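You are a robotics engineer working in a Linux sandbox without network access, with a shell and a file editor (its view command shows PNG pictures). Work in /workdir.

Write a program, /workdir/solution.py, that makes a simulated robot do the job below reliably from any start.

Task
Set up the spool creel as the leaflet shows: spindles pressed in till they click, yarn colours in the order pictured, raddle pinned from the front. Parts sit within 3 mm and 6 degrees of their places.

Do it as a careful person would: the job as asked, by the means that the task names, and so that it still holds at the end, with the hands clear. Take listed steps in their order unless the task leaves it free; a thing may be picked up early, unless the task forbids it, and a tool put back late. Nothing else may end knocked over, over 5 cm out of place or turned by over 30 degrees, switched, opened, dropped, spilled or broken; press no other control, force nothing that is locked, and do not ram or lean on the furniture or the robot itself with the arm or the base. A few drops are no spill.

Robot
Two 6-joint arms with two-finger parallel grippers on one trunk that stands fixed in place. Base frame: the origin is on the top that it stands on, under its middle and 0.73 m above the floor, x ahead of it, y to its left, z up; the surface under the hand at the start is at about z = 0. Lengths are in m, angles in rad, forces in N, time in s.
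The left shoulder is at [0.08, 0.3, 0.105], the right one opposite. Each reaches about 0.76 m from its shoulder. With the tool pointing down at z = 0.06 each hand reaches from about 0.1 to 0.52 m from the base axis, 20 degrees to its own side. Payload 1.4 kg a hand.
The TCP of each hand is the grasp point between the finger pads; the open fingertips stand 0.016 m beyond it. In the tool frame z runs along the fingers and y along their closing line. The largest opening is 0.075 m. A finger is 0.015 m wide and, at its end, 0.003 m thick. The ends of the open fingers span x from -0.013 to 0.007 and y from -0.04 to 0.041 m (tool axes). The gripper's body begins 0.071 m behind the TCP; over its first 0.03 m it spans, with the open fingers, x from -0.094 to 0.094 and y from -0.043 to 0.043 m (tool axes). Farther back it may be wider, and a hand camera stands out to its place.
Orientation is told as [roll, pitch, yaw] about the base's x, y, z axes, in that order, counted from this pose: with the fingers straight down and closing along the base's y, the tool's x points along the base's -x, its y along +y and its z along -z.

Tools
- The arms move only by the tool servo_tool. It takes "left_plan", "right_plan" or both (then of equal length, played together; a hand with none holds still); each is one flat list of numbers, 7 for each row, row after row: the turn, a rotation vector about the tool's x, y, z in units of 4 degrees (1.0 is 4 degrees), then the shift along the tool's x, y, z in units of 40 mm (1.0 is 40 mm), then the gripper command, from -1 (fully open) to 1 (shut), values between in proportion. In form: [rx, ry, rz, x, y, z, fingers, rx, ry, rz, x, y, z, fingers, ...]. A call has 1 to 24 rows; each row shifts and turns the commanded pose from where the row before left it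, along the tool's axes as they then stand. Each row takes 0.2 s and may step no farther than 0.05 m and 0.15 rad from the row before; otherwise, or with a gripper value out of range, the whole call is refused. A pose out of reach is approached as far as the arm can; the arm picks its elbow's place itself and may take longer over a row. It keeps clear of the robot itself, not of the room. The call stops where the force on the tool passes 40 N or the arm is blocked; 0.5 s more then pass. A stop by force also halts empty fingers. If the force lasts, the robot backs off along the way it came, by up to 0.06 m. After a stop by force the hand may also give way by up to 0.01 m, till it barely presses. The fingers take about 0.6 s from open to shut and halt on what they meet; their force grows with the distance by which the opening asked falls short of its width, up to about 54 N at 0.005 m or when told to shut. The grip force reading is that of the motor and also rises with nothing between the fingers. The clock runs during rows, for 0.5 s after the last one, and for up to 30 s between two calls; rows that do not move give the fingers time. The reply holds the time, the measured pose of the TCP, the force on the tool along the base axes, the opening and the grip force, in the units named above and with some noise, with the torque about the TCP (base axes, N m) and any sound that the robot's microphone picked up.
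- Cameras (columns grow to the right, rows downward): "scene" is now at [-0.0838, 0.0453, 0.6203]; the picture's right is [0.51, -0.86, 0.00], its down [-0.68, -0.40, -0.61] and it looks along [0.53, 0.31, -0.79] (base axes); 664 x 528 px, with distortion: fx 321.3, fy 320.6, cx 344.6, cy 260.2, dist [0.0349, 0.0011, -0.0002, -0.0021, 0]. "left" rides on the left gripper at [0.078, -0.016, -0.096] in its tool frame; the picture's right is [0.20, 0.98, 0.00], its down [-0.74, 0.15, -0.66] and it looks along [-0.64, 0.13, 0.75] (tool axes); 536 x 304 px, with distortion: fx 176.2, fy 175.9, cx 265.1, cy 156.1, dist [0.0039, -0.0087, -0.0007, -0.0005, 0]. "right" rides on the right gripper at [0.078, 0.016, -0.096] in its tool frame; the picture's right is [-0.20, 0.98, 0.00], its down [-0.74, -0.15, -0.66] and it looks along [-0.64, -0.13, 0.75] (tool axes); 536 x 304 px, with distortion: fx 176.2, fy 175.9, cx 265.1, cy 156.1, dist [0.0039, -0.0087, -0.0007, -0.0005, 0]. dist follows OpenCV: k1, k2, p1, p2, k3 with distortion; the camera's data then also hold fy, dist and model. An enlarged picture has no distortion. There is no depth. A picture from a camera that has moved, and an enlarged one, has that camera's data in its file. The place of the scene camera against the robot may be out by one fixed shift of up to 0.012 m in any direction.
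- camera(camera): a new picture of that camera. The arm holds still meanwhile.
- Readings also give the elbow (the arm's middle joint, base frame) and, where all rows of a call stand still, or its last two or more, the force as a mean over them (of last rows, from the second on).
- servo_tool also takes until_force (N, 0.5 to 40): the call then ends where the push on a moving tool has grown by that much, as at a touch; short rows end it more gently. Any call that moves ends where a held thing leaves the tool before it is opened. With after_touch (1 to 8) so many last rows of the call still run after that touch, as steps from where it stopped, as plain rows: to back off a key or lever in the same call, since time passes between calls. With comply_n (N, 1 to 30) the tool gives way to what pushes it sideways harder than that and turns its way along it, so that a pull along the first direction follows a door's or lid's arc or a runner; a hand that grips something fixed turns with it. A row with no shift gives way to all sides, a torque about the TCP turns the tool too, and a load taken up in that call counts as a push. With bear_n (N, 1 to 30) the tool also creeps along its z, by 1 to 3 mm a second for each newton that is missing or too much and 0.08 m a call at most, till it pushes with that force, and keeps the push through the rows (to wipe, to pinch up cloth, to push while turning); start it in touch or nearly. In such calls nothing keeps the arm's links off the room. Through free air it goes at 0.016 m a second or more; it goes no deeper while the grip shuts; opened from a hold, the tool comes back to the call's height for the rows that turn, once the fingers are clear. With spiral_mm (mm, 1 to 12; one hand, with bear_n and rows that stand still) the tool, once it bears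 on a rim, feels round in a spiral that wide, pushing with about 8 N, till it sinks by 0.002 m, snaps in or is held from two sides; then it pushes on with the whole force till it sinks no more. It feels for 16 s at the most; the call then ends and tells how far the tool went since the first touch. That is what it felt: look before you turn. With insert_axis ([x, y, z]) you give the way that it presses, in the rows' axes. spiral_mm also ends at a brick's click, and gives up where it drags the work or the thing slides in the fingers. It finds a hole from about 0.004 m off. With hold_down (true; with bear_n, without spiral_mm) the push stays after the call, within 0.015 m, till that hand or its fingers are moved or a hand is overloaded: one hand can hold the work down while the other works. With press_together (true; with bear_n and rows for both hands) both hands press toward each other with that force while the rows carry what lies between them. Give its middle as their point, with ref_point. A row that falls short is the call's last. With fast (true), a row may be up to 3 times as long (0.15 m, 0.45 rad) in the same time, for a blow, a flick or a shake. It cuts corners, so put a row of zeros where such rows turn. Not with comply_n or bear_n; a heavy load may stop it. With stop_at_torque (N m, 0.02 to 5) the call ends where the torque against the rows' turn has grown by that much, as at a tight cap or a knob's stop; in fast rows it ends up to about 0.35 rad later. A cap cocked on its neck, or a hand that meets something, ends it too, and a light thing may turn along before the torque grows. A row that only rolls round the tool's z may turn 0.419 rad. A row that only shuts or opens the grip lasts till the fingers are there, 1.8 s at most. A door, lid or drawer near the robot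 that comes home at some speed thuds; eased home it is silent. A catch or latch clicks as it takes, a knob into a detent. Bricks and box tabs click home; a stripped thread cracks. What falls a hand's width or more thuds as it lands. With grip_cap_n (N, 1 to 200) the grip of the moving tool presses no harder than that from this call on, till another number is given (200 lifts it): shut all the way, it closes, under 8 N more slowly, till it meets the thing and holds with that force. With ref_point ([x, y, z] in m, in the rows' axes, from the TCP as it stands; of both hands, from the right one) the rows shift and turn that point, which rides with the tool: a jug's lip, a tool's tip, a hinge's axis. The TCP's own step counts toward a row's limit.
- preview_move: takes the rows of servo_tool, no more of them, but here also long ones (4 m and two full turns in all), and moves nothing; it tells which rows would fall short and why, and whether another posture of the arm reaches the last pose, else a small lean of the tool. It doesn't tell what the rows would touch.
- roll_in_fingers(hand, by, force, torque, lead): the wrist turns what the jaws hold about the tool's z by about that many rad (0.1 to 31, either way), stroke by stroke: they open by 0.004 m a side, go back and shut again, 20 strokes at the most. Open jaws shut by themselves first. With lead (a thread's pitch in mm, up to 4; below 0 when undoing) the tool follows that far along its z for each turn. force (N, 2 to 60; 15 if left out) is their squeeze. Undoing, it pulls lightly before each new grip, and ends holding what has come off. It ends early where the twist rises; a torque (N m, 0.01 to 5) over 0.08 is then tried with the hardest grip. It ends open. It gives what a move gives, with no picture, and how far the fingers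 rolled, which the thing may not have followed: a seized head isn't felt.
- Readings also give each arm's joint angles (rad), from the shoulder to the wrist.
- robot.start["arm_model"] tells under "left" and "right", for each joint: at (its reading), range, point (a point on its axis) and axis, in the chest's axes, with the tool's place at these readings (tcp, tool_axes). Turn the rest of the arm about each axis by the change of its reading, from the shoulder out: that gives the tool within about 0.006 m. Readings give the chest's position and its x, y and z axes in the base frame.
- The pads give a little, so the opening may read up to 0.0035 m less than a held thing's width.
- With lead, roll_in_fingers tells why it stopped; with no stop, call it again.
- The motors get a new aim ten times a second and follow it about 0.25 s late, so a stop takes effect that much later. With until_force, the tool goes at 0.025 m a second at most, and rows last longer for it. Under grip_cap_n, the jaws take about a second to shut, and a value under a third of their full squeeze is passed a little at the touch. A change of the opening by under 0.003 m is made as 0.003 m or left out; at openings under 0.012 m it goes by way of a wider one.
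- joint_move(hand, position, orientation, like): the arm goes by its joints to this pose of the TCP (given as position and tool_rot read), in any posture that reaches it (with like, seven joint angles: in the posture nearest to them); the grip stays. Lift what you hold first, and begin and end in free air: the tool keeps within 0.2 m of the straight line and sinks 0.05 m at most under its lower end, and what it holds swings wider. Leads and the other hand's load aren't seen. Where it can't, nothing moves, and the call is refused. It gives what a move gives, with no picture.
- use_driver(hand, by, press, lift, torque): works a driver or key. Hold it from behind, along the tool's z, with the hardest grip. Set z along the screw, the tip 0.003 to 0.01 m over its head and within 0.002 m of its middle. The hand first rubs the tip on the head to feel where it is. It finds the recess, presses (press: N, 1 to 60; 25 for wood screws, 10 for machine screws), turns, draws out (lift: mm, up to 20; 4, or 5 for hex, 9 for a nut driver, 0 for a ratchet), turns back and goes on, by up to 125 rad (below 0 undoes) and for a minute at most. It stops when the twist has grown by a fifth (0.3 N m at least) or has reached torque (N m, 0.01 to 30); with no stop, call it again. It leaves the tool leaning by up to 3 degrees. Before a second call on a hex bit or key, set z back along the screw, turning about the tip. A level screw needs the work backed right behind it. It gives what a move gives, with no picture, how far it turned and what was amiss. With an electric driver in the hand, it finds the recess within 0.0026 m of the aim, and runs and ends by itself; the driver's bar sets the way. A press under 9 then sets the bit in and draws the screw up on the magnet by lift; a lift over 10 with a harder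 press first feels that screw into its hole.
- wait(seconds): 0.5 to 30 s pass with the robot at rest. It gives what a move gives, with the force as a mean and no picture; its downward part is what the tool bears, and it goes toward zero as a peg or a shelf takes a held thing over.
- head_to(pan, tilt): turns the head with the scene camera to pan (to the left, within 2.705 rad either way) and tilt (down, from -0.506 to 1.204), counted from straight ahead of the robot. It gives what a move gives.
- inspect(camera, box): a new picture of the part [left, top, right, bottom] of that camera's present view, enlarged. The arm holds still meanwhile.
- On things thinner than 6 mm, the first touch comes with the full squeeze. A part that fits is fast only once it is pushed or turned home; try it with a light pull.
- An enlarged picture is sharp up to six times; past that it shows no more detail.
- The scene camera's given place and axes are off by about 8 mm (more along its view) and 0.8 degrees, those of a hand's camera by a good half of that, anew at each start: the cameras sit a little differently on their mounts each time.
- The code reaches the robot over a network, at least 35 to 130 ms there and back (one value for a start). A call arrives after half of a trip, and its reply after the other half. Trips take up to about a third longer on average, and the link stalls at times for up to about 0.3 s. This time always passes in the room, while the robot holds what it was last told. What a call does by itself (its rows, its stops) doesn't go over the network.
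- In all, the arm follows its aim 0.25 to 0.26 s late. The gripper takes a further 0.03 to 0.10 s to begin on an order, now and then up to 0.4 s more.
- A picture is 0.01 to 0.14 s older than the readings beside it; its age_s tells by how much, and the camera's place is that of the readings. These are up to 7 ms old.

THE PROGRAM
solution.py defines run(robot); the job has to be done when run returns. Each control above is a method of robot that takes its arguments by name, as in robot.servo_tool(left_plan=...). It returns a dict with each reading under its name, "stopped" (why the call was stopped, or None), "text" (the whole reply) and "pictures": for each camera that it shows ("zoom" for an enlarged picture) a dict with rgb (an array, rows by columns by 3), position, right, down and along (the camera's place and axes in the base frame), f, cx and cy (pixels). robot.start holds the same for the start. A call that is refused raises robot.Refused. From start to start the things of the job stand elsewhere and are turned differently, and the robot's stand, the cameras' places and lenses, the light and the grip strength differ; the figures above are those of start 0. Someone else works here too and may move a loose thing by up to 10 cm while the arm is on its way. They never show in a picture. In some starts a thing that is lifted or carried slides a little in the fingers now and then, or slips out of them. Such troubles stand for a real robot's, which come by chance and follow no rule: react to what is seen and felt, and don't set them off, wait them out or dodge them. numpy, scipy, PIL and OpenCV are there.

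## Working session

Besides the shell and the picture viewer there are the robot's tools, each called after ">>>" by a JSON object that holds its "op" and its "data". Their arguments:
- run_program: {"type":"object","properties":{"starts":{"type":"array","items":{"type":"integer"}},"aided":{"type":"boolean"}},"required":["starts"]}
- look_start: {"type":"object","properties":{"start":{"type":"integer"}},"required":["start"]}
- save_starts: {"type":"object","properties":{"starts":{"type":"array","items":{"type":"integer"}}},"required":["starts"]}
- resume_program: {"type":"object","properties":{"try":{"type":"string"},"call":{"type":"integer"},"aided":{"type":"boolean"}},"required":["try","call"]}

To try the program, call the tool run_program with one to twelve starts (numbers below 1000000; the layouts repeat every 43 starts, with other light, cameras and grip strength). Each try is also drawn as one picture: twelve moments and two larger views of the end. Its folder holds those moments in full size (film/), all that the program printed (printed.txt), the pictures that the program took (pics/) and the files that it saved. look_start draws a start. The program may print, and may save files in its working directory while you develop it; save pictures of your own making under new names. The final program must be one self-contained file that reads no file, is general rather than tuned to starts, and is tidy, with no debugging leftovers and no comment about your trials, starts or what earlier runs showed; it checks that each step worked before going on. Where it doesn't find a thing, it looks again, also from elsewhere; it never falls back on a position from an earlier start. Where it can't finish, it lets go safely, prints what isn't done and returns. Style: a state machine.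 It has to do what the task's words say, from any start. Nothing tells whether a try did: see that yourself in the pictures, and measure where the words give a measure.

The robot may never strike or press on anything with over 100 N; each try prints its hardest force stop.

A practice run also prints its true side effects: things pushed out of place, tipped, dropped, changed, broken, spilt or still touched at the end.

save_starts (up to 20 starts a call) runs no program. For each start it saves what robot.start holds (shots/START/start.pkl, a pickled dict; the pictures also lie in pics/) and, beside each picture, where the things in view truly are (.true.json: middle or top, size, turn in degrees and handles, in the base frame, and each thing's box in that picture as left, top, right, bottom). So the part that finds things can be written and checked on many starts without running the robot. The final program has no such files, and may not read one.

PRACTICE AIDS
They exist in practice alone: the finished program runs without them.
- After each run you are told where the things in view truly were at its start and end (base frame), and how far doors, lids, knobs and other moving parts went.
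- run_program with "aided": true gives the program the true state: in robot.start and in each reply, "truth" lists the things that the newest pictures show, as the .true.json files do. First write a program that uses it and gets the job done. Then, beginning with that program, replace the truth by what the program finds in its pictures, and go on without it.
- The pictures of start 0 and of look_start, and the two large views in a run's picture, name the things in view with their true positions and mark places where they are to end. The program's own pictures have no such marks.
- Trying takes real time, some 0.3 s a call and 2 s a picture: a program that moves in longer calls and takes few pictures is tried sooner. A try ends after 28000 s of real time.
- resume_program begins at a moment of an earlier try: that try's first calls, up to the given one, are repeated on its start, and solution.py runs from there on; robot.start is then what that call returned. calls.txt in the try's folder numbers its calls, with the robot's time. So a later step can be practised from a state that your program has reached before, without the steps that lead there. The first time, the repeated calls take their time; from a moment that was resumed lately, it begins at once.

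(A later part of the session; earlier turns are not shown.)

```bash
cd /workdir && cat src/a_geom.py src/b_body.py
```

```text
import collections
import itertools

import cv2
import numpy as np
from scipy.spatial.transform import Rotation

EX, EY, EZ = np.eye(3)
DEG = np.pi / 180


# ----------------------------------------------------------------------------------------------
# Poses (4 x 4 matrices) and shapes
# ----------------------------------------------------------------------------------------------

def turn(vector):
    """Rotation matrix of a rotation vector."""
    return cv2.Rodrigues(np.array(vector, float))[0]


def turn_vector(matrix):
    return Rotation.from_matrix(matrix).as_rotvec()


def pose(position=(0, 0, 0), rotation=None):
    out = np.eye(4)
    out[:3, 3] = position
    if rotation is not None:
        out[:3, :3] = rotation
    return out


def flat_pose(x, y, yaw=0.0, z=0.0):
    return pose((x, y, z), turn(EZ * yaw))


def inverse(a):
    return pose(-a[:3, :3].T @ a[:3, 3], a[:3, :3].T)


def apply(a, points):
    return np.asarray(points, float) @ a[:3, :3].T + a[:3, 3]


def nudged(a, step):
    """Pose a, shifted by step[:3] and turned about its origin by step[3:], in the outer axes."""
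    return pose(a[:3, 3] + step[:3], turn(step[3:]) @ a[:3, :3])


def gap(a, b):
    """The step that nudges pose a onto pose b."""
    return np.r_[b[:3, 3] - a[:3, 3], turn_vector(b[:3, :3] @ a[:3, :3].T)]


def shifted(a, shift):
    return pose(a[:3, 3] + shift, a[:3, :3])


def norm(v, axis=None):
    return np.linalg.norm(v, axis=axis)


def unit(v):
    return v / np.maximum(np.linalg.norm(v, axis=-1, keepdims=True), 1e-12)


def angle_between(a, b):
    return float(np.arccos(np.clip(unit(a) @ unit(b), -1, 1)))


def yaw_of(a):
    return float(np.arctan2(a[1, 0], a[0, 0]))


def wrapped(angle, period=2 * np.pi):
    return (angle + period / 2) % period - period / 2


class Shape:
    """Boxes and rods along a thing's own axes, and the edges that a camera can see on it."""

    def __init__(self, spacing=0.002):
        self.spacing = spacing
        self.boxes, self.rods, self.barrels = [], [], []
        self.points, self.tangents = np.zeros((0, 3)), np.zeros((0, 3))
        self.facing = np.zeros((0, 3))
        self.low, self.high = np.full(3, np.inf), np.full(3, -np.inf)

    def _fill(self, low, high):
        self.low, self.high = np.minimum(self.low, low), np.maximum(self.high, high)

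    def _edge(self, points, tangents, facing=(0, 0, 0)):
        self.points = np.vstack([self.points, points])
        self.tangents = np.vstack([self.tangents, np.broadcast_to(tangents, points.shape)])
        self.facing = np.vstack([self.facing, np.broadcast_to(facing, points.shape)])
        return self

    def line(self, a, b, facing=(0, 0, 0)):
        a, b = np.array(a, float), np.array(b, float)
        count = int(np.clip(norm(b - a) / self.spacing, 2, 60))
        return self._edge(a + np.outer((np.arange(count) + 0.5) / count, b - a), unit(b - a), facing)

    def loop(self, corners, facing=(0, 0, 0)):
        for a, b in zip(corners, np.roll(corners, -1, 0)):
            self.line(a, b, facing)
        return self

    def ring(self, centre, axis, radius, facing=0):
        count = int(np.clip(2 * np.pi * radius / self.spacing, 16, 48))
        angles = np.arange(count)[:, None] * 2 * np.pi / count
        u, v = np.eye(3)[(axis + 1) % 3], np.eye(3)[(axis + 2) % 3]
        return self._edge(centre + radius * (np.cos(angles) * u + np.sin(angles) * v),
                          np.cos(angles) * v - np.sin(angles) * u, facing * np.eye(3)[axis])

    def prism(self, outline, axis, low, high):
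        """Edges of a flat outline, drawn out along an axis."""
        ends = [np.insert(np.array(outline, float), axis, level, 1) for level in (low, high)]
        for a, b in zip(*ends):
            self.line(a, b)
        return self.loop(ends[0]).loop(ends[1])

    def box(self, low, high, edges=True):
        low, high = np.array(low, float), np.array(high, float)
        self.boxes.append(((low + high) / 2, (high - low) / 2))
        self._fill(low, high)
        if edges:
            self.prism([low[:2], (high[0], low[1]), high[:2], (low[0], high[1])], 2, low[2], high[2])
        return self

    def rod(self, at, axis, low, high, radius, rims=(True, True), edges=True):
        a, b = (np.insert(np.array(at, float), axis, level) for level in (low, high))
        self.rods.append(((a + b) / 2, axis, radius, (high - low) / 2))
        self._fill(a - np.insert([radius] * 2, axis, 0), b + np.insert([radius] * 2, axis, 0))
        if edges:
            self.barrels.append((a, b, radius))
            for end, rim in zip((a, b), rims):
                if rim:
                    self.ring(end, axis, radius)
        return self

    def edges_from(self, eye):
        """Points and tangents of the edges, with the rods' outlines as seen from the eye."""
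        front = ((eye - self.points) * self.facing).sum(1) >= 0
        points, tangents = [self.points[front]], [self.tangents[front]]
        for a, b, radius in self.barrels:
            along = unit(b - a)
            across = eye - a - along * (along @ (eye - a))
            if norm(across) > 1.2 * radius:
                cosine = radius / norm(across)
                count = int(np.clip(norm(b - a) / self.spacing, 3, 40))
                spine = a + np.outer((np.arange(count) + 0.5) / count, b - a)
                for sign in (1, -1):
                    side = sign * np.sqrt(1 - cosine ** 2) * np.cross(along, unit(across))
                    points.append(spine + radius * (cosine * unit(across) + side))
                    tangents.append(np.tile(along, (count, 1)))
        return np.vstack(points), np.vstack(tangents)

    def first_hit(self, eye, points, grow=0.0):
        """How far along each line from the eye to a point the shape begins (1: at the point)."""
        way = points - eye
        way = np.where(np.abs(way) < 1e-9, 1e-9, way)
        best = np.full(len(points), np.inf)
        for centre, half in self.boxes:
            a, b = (centre - half - grow - eye) / way, (centre + half + grow - eye) / way
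            near, far = np.minimum(a, b).max(1), np.maximum(a, b).min(1)
            best = np.where((near < far) & (far > 0), np.minimum(best, near), best)
        for centre, axis, radius, half in self.rods:
            flat = [i for i in range(3) if i != axis]
            start, d = (eye - centre)[flat], way[:, flat]
            square, middle = (d * d).sum(1), -(d @ start)
            root = middle ** 2 - square * (start @ start - (radius + grow) ** 2)
            reach = np.sqrt(np.maximum(root, 0))
            a, b = ((centre[axis] + s * (half + grow) - eye[axis]) / way[:, axis] for s in (-1, 1))
            near = np.maximum((middle - reach) / square, np.minimum(a, b))
            far = np.minimum((middle + reach) / square, np.maximum(a, b))
            best = np.where((root > 0) & (near < far) & (far > 0), np.minimum(best, near), best)
        return best

    def distance(self, points):
        """Signed distance of points from the shape."""
        best = np.full(len(points), np.inf)
        beyond = [np.abs(points - centre) - half for centre, half in self.boxes]
        for centre, axis, radius, half in self.rods:
            d = points - centre
            beyond.append(np.c_[norm(np.delete(d, axis, 1), 1) - radius, np.abs(d[:, axis]) - half])
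        for d in beyond:
            best = np.minimum(best, norm(np.maximum(d, 0), 1) + np.minimum(d.max(1), 0))
        return best

    def corners(self):
        """Corners of the box round the whole shape."""
        return np.array(list(itertools.product(*zip(self.low, self.high))))

    def skin(self, spacing):
        """Points spread over the surface."""
        ticks = [np.linspace(a, b, int((b - a) / 0.001) + 1) for a, b in zip(self.low, self.high)]
        grid = np.stack(np.meshgrid(*ticks), -1).reshape(-1, 3)
        points = np.vstack([self.points, grid[np.abs(self.distance(grid)) < 0.0005]])
        return points[np.unique(np.round(points / spacing), axis=0, return_index=True)[1]]


# ----------------------------------------------------------------------------------------------
# The arms: kinematics and bodies. Joint angles count from the upper arm upright, the rest level.
# ----------------------------------------------------------------------------------------------

JOINT_AXES = (2, 1, 1, 1, 2, 0)
JOINT_PLACES = np.array([(0, 0, 0), (0.02, 0, 0.105), (0, 0, 0.264), (0.245, 0, 0.06), (0.074, 0, 0), (0, 0, 0)])
JOINT_LOW = np.array([-2.58, -1.536, -1.25, -1.536, -1.536, -2.059])
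JOINT_HIGH = np.array([2.58, 2.059, 1.483, 1.536, 1.536, 2.059])
FLANGE = pose((0.166, 0, -0.044), turn(EY * np.pi / 2))
WIDEST = 0.075
FINGERTIP = 0.016


def link_poses(q):
    """Poses of the six links in the arm's base frame, the last one being the tool's. q: (..., 6)."""
    q = np.asarray(q, float)
    poses = []
    for j, axis in enumerate(JOINT_AXES):
        step = np.zeros(q.shape[:-1] + (4, 4)) + pose(JOINT_PLACES[j])
        u, v = (axis + 1) % 3, (axis + 2) % 3
        step[..., u, u] = step[..., v, v] = np.cos(q[..., j])
        step[..., v, u], step[..., u, v] = np.sin(q[..., j]), -np.sin(q[..., j])
        poses.append(poses[-1] @ step if poses else step)
    poses[-1] = poses[-1] @ FLANGE
    return np.stack(poses, -3)


def tool_pose(q):
    return link_poses(q)[..., -1, :, :]


def joints_for(tools):
    """Joint angles for tool poses in the arm's base frame; not a number where out of reach."""
    wrist = tools @ inverse(FLANGE)
    x, y, z = np.moveaxis(wrist[..., :3, 3], -1, 0)
    swing = np.arctan2(y, x)
    cosine, sine = np.cos(swing)[..., None], np.sin(swing)[..., None]
    ahead = cosine * wrist[..., 0, :3] + sine * wrist[..., 1, :3]
    aside = cosine * wrist[..., 1, :3] - sine * wrist[..., 0, :3]
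    pitch = wrapped(np.arctan2(-wrist[..., 2, 0], ahead[..., 0]) - np.pi / 2) + np.pi / 2
    out = np.hypot(x, y) - JOINT_PLACES[1, 0] - JOINT_PLACES[4, 0] * np.cos(pitch)
    up = z - JOINT_PLACES[1, 2] + JOINT_PLACES[4, 0] * np.sin(pitch)
    upper, fore, span = JOINT_PLACES[2, 2], norm(JOINT_PLACES[3]), np.hypot(out, up)
    with np.errstate(invalid="ignore"):
        shoulder = np.arctan2(out, up) - np.arccos((span ** 2 + upper ** 2 - fore ** 2) / (2 * span * upper))
        elbow = np.arccos((span ** 2 - upper ** 2 - fore ** 2) / (2 * upper * fore))
    elbow = elbow - np.arctan2(JOINT_PLACES[3, 0], JOINT_PLACES[3, 2])
    return np.stack([swing, shoulder, elbow, pitch - shoulder - elbow, np.arcsin(np.clip(aside[..., 0], -1, 1)),
                     np.arctan2(-aside[..., 2], aside[..., 1])], -1)


def joint_room(q):
    """Angle left to the nearest joint limit; below zero where the pose is out of reach."""
    return np.nan_to_num(np.minimum(q - JOINT_LOW, JOINT_HIGH - q).min(-1), nan=-1.0)


def finger_section(z):
    """Thickness of a finger, and the x of its slanted edge, at a z of the tool's frame."""
    return (np.interp(z, (-0.058, -0.028, -0.008, 0.016), (0.024, 0.014, 0.007, 0.003)),
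            np.interp(z, (-0.05, -0.035, 0.016), (-0.095, -0.055, -0.008)))


def finger_balls(opening):
    """Balls (x, y, z, radius) that fill both fingers."""
    balls = []
    for z in (0.0135, 0.009, 0.004, -0.0015, -0.008, -0.016, -0.026, -0.038, -0.05):
        thickness, slant = finger_section(z)
        radius = max(thickness / 2, 0.0025)
        first, last = 0.007 - radius, slant + radius
        for x in np.linspace(first, last, int((first - last) / (1.7 * radius)) + 2):
            balls += [(x, side * (opening + thickness) / 2, z, radius) for side in (1, -1)]
    return np.array(balls)


def hand_balls(camera):
    """Balls that fill the gripper's body and its camera."""
    body = [(x, y, -0.07, 0.018) for x in (-0.08, -0.056, -0.031, -0.007) for y in (-0.028, 0, 0.028)]
    motor = [(-0.044, 0, z, 0.034) for z in (-0.11, -0.14, -0.17)]
    seat = np.array(camera) + (0.005, 0, -0.016)
    return np.array(body + motor + [(*seat, 0.023), (0.048, seat[1], -0.107, 0.012), (0.02, seat[1], -0.1, 0.012)])


def gripper_shape(opening):
    """What the gripper hides from its camera."""
    shape = Shape().box((-0.094, -0.043, -0.083), (0.007, 0.043, -0.052), False)
    for side in (1, -1):
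        for front, back in itertools.pairwise((0.016, 0.01, 0.003, -0.005, -0.014, -0.025, -0.038, -0.052)):
            thickness, slant = finger_section(back)
            inner, outer = sorted((side * opening / 2, side * (opening / 2 + thickness)))
            shape.box((slant, inner, back), (0.007, outer, front), False)
    return shape


def finger_edges(opening):
    """The edges of the fingers that the hand's camera sees."""
    shape = Shape()
    for side in (1, -1):
        def at(x, y, z):
            return x, side * (opening / 2 + y), z
        shape.line(at(0.007, 0.0003, 0.016), at(0.007, 0.0025, 0.016))
        shape.line(at(0.007, 0.0028, 0.014), at(0.007, 0.006, -0.004))
        shape.line(at(0.007, 0.00715, -0.01), at(0.007, 0.0197, -0.04))
        shape.line(at(-0.0121, 0, 0.012), at(-0.0462, 0.0018, -0.028), (0, -side, 0))
    return shape


LINKS = [
    Shape().rod((0, 0), 2, 0, 0.085, 0.036).rod((0.02, 0.105), 1, -0.037, 0.037, 0.034),
    Shape().box((-0.028, -0.03, 0.02), (0.028, 0.03, 0.25)).rod((0, 0.264), 1, -0.042, 0.042, 0.036),
    Shape().box((0, -0.042, 0), (0.09, 0.042, 0.085)).box((0.09, -0.025, 0.035), (0.275, 0.025, 0.085)),
    Shape().rod((0.074, 0), 2, 0.02, 0.085, 0.032).box((0, -0.035, -0.02), (0.06, 0.035, 0.06)),
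    Shape().rod((0, 0), 0, -0.035, 0.04, 0.032),
    Shape().box((-0.094, -0.043, -0.083), (0.007, 0.043, -0.05)).rod((-0.044, 0), 2, -0.175, -0.083, 0.031)
    .box((-0.05, -0.045, -0.05), (0.007, 0.045, FINGERTIP)).box((0, -0.035, -0.13), (0.102, 0.035, -0.094)),
]
LINK_BALLS = {
    1: np.array([(0, 0, z, 0.038) for z in (0.09, 0.135, 0.18, 0.225)] + [(0, 0, 0.264, 0.052)]),
    2: np.array([(0.03, 0, 0.05, 0.055)] + [(x, 0, 0.06, 0.036) for x in (0.1, 0.15, 0.2)] + [(0.245, 0, 0.06, 0.045)]),
    3: np.array([(0.04, 0, 0.045, 0.042), (0.074, 0, 0.055, 0.042)]),
}
```

```bash
cd /workdir && cat src/c_vision.py src/d_kit.py
```

```text
# ----------------------------------------------------------------------------------------------
# Pictures, and fitting the edges of known shapes to them
# ----------------------------------------------------------------------------------------------

def camera_pose(picture):
    axes = np.array([picture["right"], picture["down"], picture["along"]], float).T
    return pose(picture["position"], Rotation.from_matrix(axes).as_matrix())


class View:
    """A picture without distortion. told is the camera's pose as read, eye the best known one."""

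    def __init__(self, picture):
        self.rgb = np.ascontiguousarray(picture["rgb"])
        self.f, self.centre = picture["f"], np.array([picture["cx"], picture["cy"]])
        self.size = np.array(self.rgb.shape[1::-1])
        self.told = self.eye = camera_pose(picture)
        self.smooth = cv2.GaussianBlur(self.rgb.astype(np.float32), (0, 0), 0.7)

    def pixels(self, local):
        return local[..., :2] / np.maximum(local[..., 2:], 1e-3) * self.f + self.centre

    def project(self, points):
        return self.pixels(apply(inverse(self.eye), points))

    def inside(self, pixels, border=3):
        return ((pixels > border) & (pixels < self.size - 1 - border)).all(-1)

    def rays(self, pixels):
        flat = (np.asarray(pixels, float) - self.centre) / self.f
        return np.concatenate([flat, np.ones_like(flat[..., :1])], -1) @ self.eye[:3, :3].T

    def on_level(self, pixels, z):
        rays = self.rays(pixels)
        return self.eye[:3, 3] + rays * (z - self.eye[2, 3]) / np.minimum(rays[..., 2:], -1e-3)

    def sample(self, pixels, image=None):
        """Values of the image at an array of pixels of any shape."""
        image = self.smooth if image is None else image
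        flat = pixels.reshape(-1, 2).astype(np.float32)
        grid = np.pad(flat, ((0, 512 - len(flat) % 512), (0, 0))).reshape(-1, 512, 2)
        values = cv2.remap(image, grid, None, cv2.INTER_LINEAR, borderMode=cv2.BORDER_REPLICATE)
        return values.reshape(-1, *image.shape[2:])[:len(flat)].reshape(pixels.shape[:-1] + image.shape[2:])


def visible_edges(view, shape, placed, hiders=(), most=260):
    """Edge points and tangents that show in the view. Poses are given in the camera's frame."""
    eye = inverse(placed)[:3, 3]
    points, tangents = shape.edges_from(eye)
    local = apply(placed, points)
    keep = (local[:, 2] > 0.02) & view.inside(view.pixels(local))
    keep &= norm(np.cross(tangents, unit(points - eye)), 1) > 0.15
    points, tangents, local = points[keep], tangents[keep], local[keep]
    keep = shape.first_hit(eye, points, -0.0002) > 1 - 0.0008 / norm(local, 1)
    for other, other_placed, grow in hiders:
        back = inverse(other_placed)
        keep &= other.first_hit(back[:3, 3], apply(back, local), grow) > 1
    chosen = np.flatnonzero(keep)
    if len(chosen) > most:
        chosen = chosen[np.linspace(0, len(chosen) - 1, most).astype(int)]
    return points[chosen], tangents[chosen]


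def edge_normals(view, placed, points, tangents):
    pixels = view.pixels(apply(placed, points))
    along = unit(view.pixels(apply(placed, points + 1e-4 * tangents)) - pixels)
    return pixels, along[:, ::-1] * (1, -1)


def edge_candidates(view, pixels, normals, reach, count=3):
    """Offsets along the normals of the clearest edges within reach, and how clear each is (0..1)."""
    steps = np.arange(-reach - 2, reach + 3)
    aside = np.array([-1.5, 0, 1.5])[:, None, None, None] * (normals[:, ::-1] * (1, -1))[:, None]
    where = pixels[:, None] + steps[:, None] * normals[:, None]
    colours = view.sample(where + aside).mean(0)
    level = (colours[:, 2:] + colours[:, :-2]).mean(2) / 2 + 50
    slope = norm(colours[:, 2:] - colours[:, :-2], 2) / level
    before, middle, after = slope[:, :-2], slope[:, 1:-1], slope[:, 2:]
    peaks = np.where((middle > before) & (middle >= after) & view.inside(where[:, 2:-2], 1), middle, 0)
    offsets = steps[2:-2] + 0.5 * (before - after) / np.minimum(before - 2 * middle + after, -1e-6)
    order = np.argsort(-peaks, 1)[:, :count]
    clear = np.clip((np.take_along_axis(peaks, order, 1) - 0.03) / 0.12, 0, 1)
    return np.take_along_axis(offsets, order, 1), clear


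class Fit:
    """Finds the parameters at which the edges of shapes lie on the edges in pictures.

    scene(x) lists (view, shape, the shape's pose in the camera's frame, hiders) for parameters x,
    which are expected about zero with the given covariance.
    """

    def __init__(self, scene, covariance, start=None):
        self.scene, self.prior = scene, np.linalg.inv(covariance)
        self.x = np.zeros(len(covariance)) if start is None else np.array(start, float)
        self.covariance, self.information = covariance, np.zeros_like(covariance)
        self.support, self.counts = [], []

    def _measure(self, reach):
        terms = self.scene(self.x)
        moved = [self.scene(self.x + 1e-5 * e) for e in np.eye(len(self.x))]
        found = []
        for k, (view, shape, placed, hiders) in enumerate(terms):
            points, tangents = visible_edges(view, shape, placed, hiders)
            pixels, normals = edge_normals(view, placed, points, tangents)
            slopes = [((view.pixels(apply(m[k][2], points)) - pixels) * normals).sum(1) / 1e-5 for m in moved]
            found.append((np.array(slopes).T, *edge_candidates(view, pixels, normals, reach)))
        self.counts = [len(f[0]) for f in found]
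        return [np.vstack(part) for part in zip(*found)]

    def _best_step(self, slopes, offsets, clear, widths, step):
        for width in widths:
            misses = offsets - (slopes @ step)[:, None]
            weights = clear * np.exp(-0.5 * (misses / width) ** 2)
            weights /= weights.sum(1, keepdims=True) + 0.3
            noise = 4 * max(width, 1.0) ** 2
            information = slopes.T @ (weights.sum(1)[:, None] * slopes) / noise
            pull = slopes.T @ (weights * offsets).sum(1) / noise - self.prior @ self.x
            step = np.linalg.solve(information + self.prior, pull)
        misses = offsets - (slopes @ step)[:, None]
        hits = (clear * np.exp(-0.5 * (misses / 1.2) ** 2)).max(1)
        score = hits.sum() - 0.5 * (self.x + step) @ self.prior @ (self.x + step)
        return score, step, information, hits

    def run(self, reach=12, tries=12):
        """Fits within so many pixels of the start, from several first guesses; returns itself."""
        random = np.random.default_rng(0)
        for stage, now in enumerate((reach, max(4, reach // 3), 3)):
            slopes, offsets, clear = self._measure(int(now))
            if not len(slopes):
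                self.support = [0.0] * len(self.counts)
                return self
            zero = np.zeros(len(self.x))
            results = [self._best_step(slopes, offsets, clear, np.geomspace(now / 2, 0.8, 8), zero)]
            for _ in range(tries if stage == 0 else 0):
                guess = random.multivariate_normal(zero, self.covariance)
                guess *= min(1, 0.5 * now / (np.std(slopes @ guess) + 1e-9))
                results.append(self._best_step(slopes, offsets, clear, np.geomspace(max(now / 4, 1), 0.8, 8), guess))
            self.score, step, self.information, hits = max(results, key=lambda r: r[0])
            self.x = self.x + step
        self.covariance = np.linalg.inv(self.information + self.prior)
        self.support = [float(h.mean()) if len(h) else 0.0 for h in np.split(hits, np.cumsum(self.counts)[:-1])]
        return self


# ----------------------------------------------------------------------------------------------
# The kit. A part's origin is the end that goes in first, and its z points out of its seat.
# ----------------------------------------------------------------------------------------------

PAD = np.array([-0.003, 0, 0.003])
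DOWN = np.diag([-1.0, 1.0, -1.0])
Grasp = collections.namedtuple("Grasp", "tool width cost")


def grasps(width, heights, tilts, azimuth=0, along=(0,)):
    """Tool poses in a part's frame. heights maps where the pads may sit to what that costs."""
    found = []
    for (height, cost), tilt, y in itertools.product(heights.items(), tilts, along):
        rotation = turn(EZ * azimuth * DEG) @ turn(-EY * tilt * DEG) @ DOWN
        found.append(Grasp(pose((0, y, height), rotation) @ pose(-PAD), width, cost))
    return found


class Kind:
    """A sort of thing: its shape, its turns that look alike, and for a part how it is handled."""

    def __init__(self, name, shape, turns=1, depth=0.0, holds=(), squeeze=200):
        self.name, self.shape, self.depth, self.squeeze = name, shape, depth, squeeze
        self.round = turns > 2
        self.turns = np.array([flat_pose(0, 0, 2 * np.pi * k / turns) for k in range(turns)])
        self.corners = shape.corners()
        self.middle = self.corners.mean(0)
        if holds:
            skin = shape.skin(0.009)
            self.balls = np.c_[skin, np.full(len(skin), 0.001)]
            hand = np.vstack([hand_balls((0.078, y, -0.096)) for y in (0.016, -0.016)])
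            self.grasps = [g for g in holds if (shape.distance(apply(g.tool, hand[:, :3])) - hand[:, 3]).min() > 0.004]


class Thing:
    def __init__(self, kind, placed, colour=None):
        self.kind, self.pose, self.colour = kind, placed, colour
        self.seat = None

    @property
    def name(self):
        return f"{self.colour} {self.kind.name}" if self.colour else self.kind.name

    @property
    def middle(self):
        return apply(self.pose, self.kind.middle)

    def corners(self):
        return apply(self.pose, self.kind.corners)


def socket(shape, x, y, z, half_x, half_y):
    return shape.loop(np.array([(x + a * half_x, y + b * half_y, z) for a, b in ((1, 1), (-1, 1), (-1, -1), (1, -1))]), EZ)


def board_shape():
    shape = Shape().box((-0.087, -0.17, 0), (0.087, 0.17, BOARD_TOP))
    for x, y in HOLES:
        shape.ring((x, y, BOARD_TOP), 2, 0.00375, 1)
    for x, y in SOCKETS:
        socket(shape, x, y, BOARD_TOP, 0.00925, 0.00725)
    return shape


def holder_shape():
    shape = Shape().box((-0.022, -0.0525, 0), (0.022, 0.0525, 0.018))
    for y in (0.0325, -0.0325):
        socket(shape, 0, y, 0.018, 0.01, 0.008)
    return shape


def rests_shape():
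    shape = Shape()
    for y, side in itertools.product((0.09, -0.09), (1, -1)):
        near, far = sorted((side * 0.0066, side * 0.0156))
        shape.box((near, y - 0.012, 0), (far, y + 0.012, 0.0165))
    return shape


def post_shape():
    shape = Shape().box((-0.009, -0.007, 0.002), (0.009, 0.007, 0.016)).box((-0.007, -0.005, 0), (0.007, 0.005, 0.002), False)
    shape.box((-0.015, -0.012, 0.016), (0.015, 0.012, 0.062), False)
    shape.prism([(-0.015, 0.016), (0.015, 0.016), (0.015, 0.086), (0.0055, 0.086), (0.0055, 0.062),
                 (-0.0055, 0.062), (-0.0055, 0.086), (-0.015, 0.086)], 1, -0.012, 0.012)
    for side in (1, -1):
        near, far = sorted((side * 0.0055, side * 0.015))
        shape.box((near, -0.012, 0.062), (far, 0.012, 0.086), False)
        shape.ring((side * 0.015, 0, POST_EYE), 0, 0.0035, side)
    return shape


def raddle_shape():
    shape = Shape().box((-0.005, -0.1225, 0), (0.005, 0.1225, 0.01), False).box((-0.005, -0.15, 0.01), (0.005, 0.15, 0.03), False)
    half = [(0.1225, 0), (0.1225, 0.01), (0.15, 0.01), (0.15, 0.03)]
    shape.prism(half + [(-y, z) for y, z in half[::-1]], 0, -0.005, 0.005)
    for end in (1, -1):
        for side in (1, -1):
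            shape.ring((side * 0.005, end * 0.135, 0.02), 0, 0.00365, side)
        for y in (0.025, 0.0495, 0.074, 0.0985):
            shape.rod((0, end * y), 2, 0.03, 0.05, 0.002, (False, False))
    return shape


BOARD_TOP = 0.024
POST_EYE = 0.073
HOLES = np.array([(0.058, 0.125), (0, 0.075), (0.058, 0.025), (0, -0.025), (0.058, -0.075), (0, -0.125)])
SOCKETS = np.array([(-0.062, 0.135), (-0.062, -0.135)])

BOARD = Kind("base", board_shape())
RACK = Kind("spindle rack", Shape().box((-0.015, -0.09, 0), (0.015, 0.09, 0.0175)))
HOLDER = Kind("post holder", holder_shape())
BLOCK = Kind("pin block", Shape().box((-0.0125, -0.045, 0), (0.0125, 0.045, 0.04)))
RESTS = Kind("raddle rests", rests_shape())

SPINDLE = Kind("spindle", Shape().rod((0, 0), 2, 0, 0.015, 0.0035, (False, False)).rod((0, 0), 2, 0.015, 0.025, 0.012)
               .rod((0, 0), 2, 0.025, 0.107, 0.004, (False, False)), 24, 0.015,
               grasps(0.008, {0.07: 0, 0.085: 0.1, 0.097: 0.3}, range(0, 76, 15)))
SPOOL = Kind("spool", Shape().rod((0, 0), 2, 0, 0.068, 0.022), 24, 0.082,
             grasps(0.044, {0.04: 0, 0.052: 0.1}, range(-30, 76, 15)), 25)
POST = Kind("post", post_shape(), 2, 0.016,
            grasps(0.024, {0.048: 0}, range(-60, 76, 15)) + grasps(0.03, {0.055: 0, 0.075: 0.15}, range(-60, 76, 15), 90))
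RADDLE = Kind("raddle", raddle_shape(), 2, 0.034,
              grasps(0.01, {0.02: 0}, range(-45, 46, 15), 90, (0, 0.037, -0.037, 0.062, -0.062)))
PIN = Kind("pin", Shape().rod((0, 0), 2, 0, 0.035, 0.003, (False, False)).rod((0, 0), 2, 0.035, 0.048, 0.008)
           .rod((0, 0), 2, 0.048, 0.051, 0.0048, (False, True)), 24, 0.035,
           grasps(0.016, {0.0505: 0, 0.0525: 0.3, 0.055: 0.8}, range(-60, 31, 10)) + grasps(0.016, {0.048: 0, 0.051: 0.5}, range(60, 121, 10)))
```

```bash
cd /workdir && cat src/e_robot.py src/g_look.py
```

```text
# ----------------------------------------------------------------------------------------------
# The robot: cameras and arms that learn how far they truly lie from their readings
# ----------------------------------------------------------------------------------------------

class Setback(Exception):
    """A step did not work out; the job looks again and tries anew."""


class Camera:
    """A camera whose true pose hangs on a vector of errors, kept by a Kalman filter."""

    def __init__(self, robot, name, spreads):
        self.robot, self.name = robot, name
        self.errors, self.covariance = np.zeros(len(spreads)), np.diag(np.square(spreads))
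        picture = robot.start["pictures"][name]
        self.f, self.centre = picture["f"], np.array([picture["cx"], picture["cy"]])
        self.size = np.array(picture["rgb"].shape[1::-1])

    def eye(self, errors=None):
        raise NotImplementedError

    def slopes(self):
        here = self.eye()
        return np.array([gap(here, self.eye(self.errors + 1e-6 * e)) / 1e-6 for e in np.eye(len(self.errors))]).T

    def spread(self):
        slopes = self.slopes()
        return slopes @ self.covariance @ slopes.T

    def learn(self, step, covariance, slopes=None):
        """Takes in that the camera lies a step from where it was thought, known to that covariance."""
        slopes = self.slopes() if slopes is None else slopes
        before = slopes @ self.covariance @ slopes.T
        gain = self.covariance @ slopes.T @ np.linalg.inv(before)
        self.errors = self.errors + gain @ step
        self.covariance = self.covariance - gain @ (before - covariance) @ gain.T

    def pixels(self, points):
        local = apply(inverse(self.eye()), points)
        return local[:, :2] / np.maximum(local[:, 2:], 0.02) * self.f + self.centre

    def picture(self, low=None, high=None):
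        """An enlarged picture of the pixels from low to high, or of the whole view."""
        low, high = (np.zeros(2), self.size) if low is None else np.clip([low, high], 0, self.size)
        half = self.size / 2 * np.clip(np.max((high - low) / self.size), 1 / 6, 1)
        middle = np.clip((low + high) / 2, half, self.size - half)
        box = [int(round(v)) for v in (*(middle - half), *(middle + half))]
        view = View(self.robot.inspect(camera=self.name, box=box)["pictures"]["zoom"])
        view.eye = self.eye()
        return view

    def picture_of(self, points, border=0.05):
        pixels = self.pixels(points)
        return self.picture(pixels.min(0) - border * self.f, pixels.max(0) + border * self.f)


class Head(Camera):
    def __init__(self, robot):
        super().__init__(robot, "scene", [0.008] * 3 + [0.8 * DEG] * 3)
        self.told = camera_pose(robot.start["pictures"]["scene"])
        self.pan, self.tilt = robot.start["head pan, tilt"]

    def eye(self, errors=None):
        return self.told @ nudged(np.eye(4), self.errors if errors is None else errors)

    def turn_to(self, pan, tilt):
        self.robot.head_to(pan=float(pan), tilt=float(tilt))
        self.told = camera_pose(self.robot.camera(camera="scene")["pictures"]["scene"])
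        self.covariance = self.covariance + np.diag([0.006 ** 2] * 3 + [0.005 ** 2] * 3) * abs(pan - self.pan)
        self.pan, self.tilt = pan, tilt


class Arm(Camera):
    """An arm with its hand camera. Joint angles q are as read; poses are the true ones."""

    BASE, OFFSET, GAIN, SAG, PLAY, MOUNT = (slice(k, k + 6) for k in range(0, 36, 6))
    PLAY_SPREAD = np.array([0.004, 0.003, 0.003, 0.004, 0.005, 0.005])
    USUAL = np.array([0, 0.3, 0, 1.0, 0, 0])

    def __init__(self, robot, side):
        super().__init__(robot, side, np.r_[0.008, 0.008, 0.003, 0.003, 0.003, 0.01, [0.04] * 6, [0.015] * 6,
                                            1e-6, 0.02, 0.02, 0.02, 0.01, 1e-6, self.PLAY_SPREAD, [0.004] * 3, [0.007] * 3])
        self.sign = 1 if side == "left" else -1
        self.stand = pose((0.06, 0.3 * self.sign, 0))
        self.q = self.held = self.grip = None
        self.take(robot.start)
        self.asked = min(self.opening, WIDEST)
        self.mount = inverse(self.stand @ self.read) @ camera_pose(robot.start["pictures"][side])
        self.balls = hand_balls(self.mount[:3, 3])

    def take(self, reply):
        """Keeps a reply's readings. The play in each joint is the less known the farther it has turned."""
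        rotation = Rotation.from_euler("xyz", reply[self.name + "_tool_rot"]).as_matrix() @ DOWN
        self.read = inverse(self.stand) @ pose(reply[self.name + "_position"], rotation)
        self.opening, self.force = reply[self.name + "_opening"], np.array(reply[self.name + "_contact_force"])
        before, self.q = self.q, joints_for(self.read)
        if before is not None:
            kept = np.ones(len(self.errors))
            kept[self.PLAY] = np.exp(-np.abs(self.q - before) / 0.3 - 0.02)
            self.errors = self.errors * kept
            self.covariance = self.covariance * np.outer(kept, kept)
            self.covariance[self.PLAY, self.PLAY] += np.diag((1 - kept[self.PLAY] ** 2) * self.PLAY_SPREAD ** 2)

    def bend(self, q, errors):
        """How far the joints truly are from the readings q."""
        pitches = np.cumsum(q[..., 1:4], -1)
        levers = np.stack([0.9 * np.sin(pitches[..., 0]), 0.6 * np.cos(pitches[..., 1] - 0.2), 0.2 * np.cos(pitches[..., 2])], -1)
        load = np.zeros(q.shape)
        load[..., 1:4] = np.cumsum(levers[..., ::-1], -1)[..., ::-1]
        load[..., 4] = np.sin(q[..., 4])
        return errors[self.OFFSET] + errors[self.PLAY] + errors[self.GAIN] * (q - self.USUAL) + errors[self.SAG] * load

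    def links(self, q=None, errors=None):
        q, errors = self.q if q is None else q, self.errors if errors is None else errors
        return nudged(self.stand, errors[self.BASE]) @ link_poses(q + self.bend(q, errors))

    def tool(self, q=None, errors=None):
        return self.links(q, errors)[..., -1, :, :]

    def seat(self, errors=None):
        """The camera's pose in the tool's frame."""
        return nudged(self.mount, (self.errors if errors is None else errors)[self.MOUNT])

    def eye(self, errors=None):
        return self.tool(errors=errors) @ self.seat(errors)

    def joints(self, tools):
        """The readings at which the tool truly has these poses."""
        true = joints_for(inverse(nudged(self.stand, self.errors[self.BASE])) @ tools)
        q = true
        for _ in range(3):
            q = true - self.bend(q, self.errors)
        return q

    def fit_fingers(self, view):
        """Finds how the camera sits on the hand from the fingers in its picture."""
        edges, seat = finger_edges(self.opening), self.seat()
        fit = Fit(lambda x: [(view, edges, inverse(nudged(seat, x)), ())], self.covariance[self.MOUNT, self.MOUNT]).run(30, 40)
        if fit.support[0] > 0.7:
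            self.learn(fit.x, fit.covariance, np.eye(len(self.errors))[self.MOUNT])
        return fit.support[0] > 0.7

    def play(self, path, opening=None, **options):
        """Runs rows through the joint angles of the path, from where the arm is; returns the reply."""
        self.asked = self.asked if opening is None else float(np.clip(opening, 0, WIDEST))
        if joint_room(np.array(path)).min() < -0.03:
            raise Setback("the hand can't reach that far")
        for first in range(0, len(path), 24):
            rows, last = [], self.read
            for aim in tool_pose(path[first:first + 24]):
                step, last = inverse(last) @ aim, aim
                spin = turn_vector(step[:3, :3])
                scale = min(1, 0.149 / max(norm(spin), 1e-9), 0.0495 / max(norm(step[:3, 3]), 1e-9))
                rows += [*(scale * spin / (4 * DEG)), *(scale * step[:3, 3] / 0.04), 1 - 2 * self.asked / WIDEST]
            reply = self.robot.servo_tool(**{self.name + "_plan": [float(v) for v in rows]}, **options)
            self.take(reply)
            trace_call(self, path, options, reply)  #DEV
            if reply["stopped"]:
                break
        if self.held:
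            self.held.pose = self.tool() @ self.grip
        return reply

    def sweep(self, *goals, opening=None):
        """Moves through free air, straight in the joints and easing into each goal."""
        for goal in goals:
            fine = tool_pose(np.linspace(self.q, goal, 21))
            steps = np.array([gap(a, b) for a, b in itertools.pairwise(fine)])
            count = int(30 * max(norm(steps[:, :3], 1).max() / 0.044, norm(steps[:, 3:], 1).max() / 0.14)) + 2
            shares = np.arange(1, count + 1)[:, None] / count
            reply = self.play(self.q + (3 * shares ** 2 - 2 * shares ** 3) * (goal - self.q), opening)
            if reply["stopped"] or norm(gap(self.read, tool_pose(goal))[:3]) > 0.025:
                raise Setback("the arm was stopped on its way")

    def slide(self, goal, stride=0.012, opening=None, still=0, **options):
        """Moves the tool along a straight line to a pose."""
        start = self.tool()
        step = gap(start, goal)
        count = int(max(norm(step[:3]) / stride, norm(step[3:]) / (5 * stride))) + 1
        shares = np.r_[np.arange(1, count + 1) / count, np.ones(still)]
        return self.play(self.joints(np.array([nudged(start, share * step) for share in shares])), opening, **options)

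    def settle(self, goal, point=(0, 0, 0), within=0.0005, calls=4):
        """Moves to a pose and corrects what the soft joints leave over, judged at a point of the tool."""
        for _ in range(calls):
            tool = self.tool()
            if norm(apply(tool, point) - apply(goal, point)) < within and norm(gap(tool, goal)[3:]) < 20 * within:
                return
            if self.slide(goal)["stopped"]:
                raise Setback("the hand met something")

    def set_fingers(self, opening, **options):
        return self.play(np.array([self.q] * 2), opening, **options)


# ----------------------------------------------------------------------------------------------
# Measuring things whose place is roughly known
# ----------------------------------------------------------------------------------------------

FIXTURES = (BOARD, RACK, HOLDER, BLOCK, RESTS)


def sliding(thing, shift, spin=0.0):
    """Spreads of a thing that may lie elsewhere on its level and be turned on it."""
    upright = thing.kind.round and abs(thing.pose[2, 2]) > 0.9
    return np.array([shift, shift, 0, 0, 0, 0 if upright else spin])


def wobbling(shift, lean):
    """Spreads of a thing that may be off in every way."""
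    return np.array([shift] * 3 + [lean] * 3)


class Sight:
    """One picture, fitted to the camera's error, the loose things' poses and the grip of a held one.

    loose maps things to their spreads in the room's axes, gripped are those of the held part in
    the tool's axes, and marks are things whose poses are taken as known.
    """

    def __init__(self, room, camera, view, loose=None, gripped=None, marks=None):
        self.camera, self.view, self.loose = camera, view, dict(loose or {})
        self.held = camera.held if gripped is not None else None
        self.marks = [t for t in room.things if t.kind in FIXTURES and t not in self.loose] if marks is None else marks
        self.eye = camera.eye()
        spreads = list(self.loose.values()) + ([gripped] if self.held else [])
        self.used = np.r_[np.ones(6), *spreads] > 0
        covariance = np.diag(np.r_[np.zeros(6), *spreads] ** 2)
        covariance[:6, :6] = camera.spread()
        self.covariance = covariance[self.used][:, self.used]

        back = inverse(self.eye)
        self.hiders = [(t, t.kind.shape, back @ t.pose, 0.0005) for t in room.things if self.shows(t.corners())]
        for arm in room.arms:
            if arm is camera:
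                self.hiders.append((arm, gripper_shape(arm.opening), inverse(arm.seat()), 0.0005))
            else:
                self.hiders += [(arm, shape, back @ link, 0.004) for shape, link in zip(LINKS, arm.links())
                                if self.shows(apply(link, shape.corners()))]
        self.things = list(self.loose) + ([self.held] if self.held else []) + [t for t in self.marks if self.shows(t.corners())]
        self.fit, self.support, self.count = None, {}, {}

    def shows(self, corners):
        local = apply(inverse(self.eye), corners)
        pixels = self.view.pixels(local)
        return local[:, 2].max() > 0 and (pixels.max(0) > -20).all() and (pixels.min(0) < self.view.size + 20).all()

    def state(self, x):
        """The camera's pose, the loose things' poses and the grip at the parameters x."""
        steps = np.zeros(len(self.used))
        steps[self.used] = x
        steps = steps.reshape(-1, 6)
        poses = {t: nudged(t.pose @ pose(t.kind.middle), step) @ pose(-t.kind.middle) for t, step in zip(self.loose, steps[1:])}
        grip = self.held and nudged(pose(PAD), steps[-1]) @ pose(-PAD) @ self.camera.grip
        return nudged(self.eye, steps[0]), poses, grip

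    def scene(self, x):
        eye, poses, grip = self.state(x)
        placed = {t: inverse(eye) @ poses.get(t, t.pose) for t in self.things}
        if self.held:
            placed[self.held] = inverse(self.camera.seat()) @ grip
        return [(self.view, t.kind.shape, placed[t], [(shape, placed.get(owner, at), grow) for owner, shape, at, grow in self.hiders if owner is not t])
                for t in self.things]

    def run(self):
        spread = 0.0
        for x in np.linalg.cholesky(self.covariance).T:
            moves = [self.view.pixels(apply(a[2], t.kind.middle)) - self.view.pixels(apply(b[2], t.kind.middle))
                     for t, a, b in zip(self.things, self.scene(0.01 * x), self.scene(0 * x))]
            spread = spread + (norm(np.array(moves), 1) / 0.01) ** 2
        reach = np.clip(2.5 * np.sqrt(np.min(spread) if not self.loose and not self.held else np.max(spread[:len(self.loose) + bool(self.held)])), 8, 70)
        self.fit = Fit(self.scene, self.covariance).run(int(reach), 12 if reach < 20 else 40)
        self.support, self.count = dict(zip(self.things, self.fit.support)), dict(zip(self.things, self.fit.counts))
        trace_sight(self, reach)  #DEV
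        return self

    def sees(self, thing, least=0.55):
        return self.count.get(thing, 0) >= 12 and self.support[thing] >= least

    def keep(self):
        """Takes over what the fit has found."""
        eye, poses, grip = self.state(self.fit.x)
        self.camera.learn(self.fit.x[:6], self.fit.covariance[:6, :6])
        self.view.eye = eye
        for thing, placed in poses.items():
            thing.pose = placed
        if self.held:
            self.camera.grip = grip
        if getattr(self.camera, "held", None):
            self.camera.held.pose = self.camera.tool() @ self.camera.grip
```

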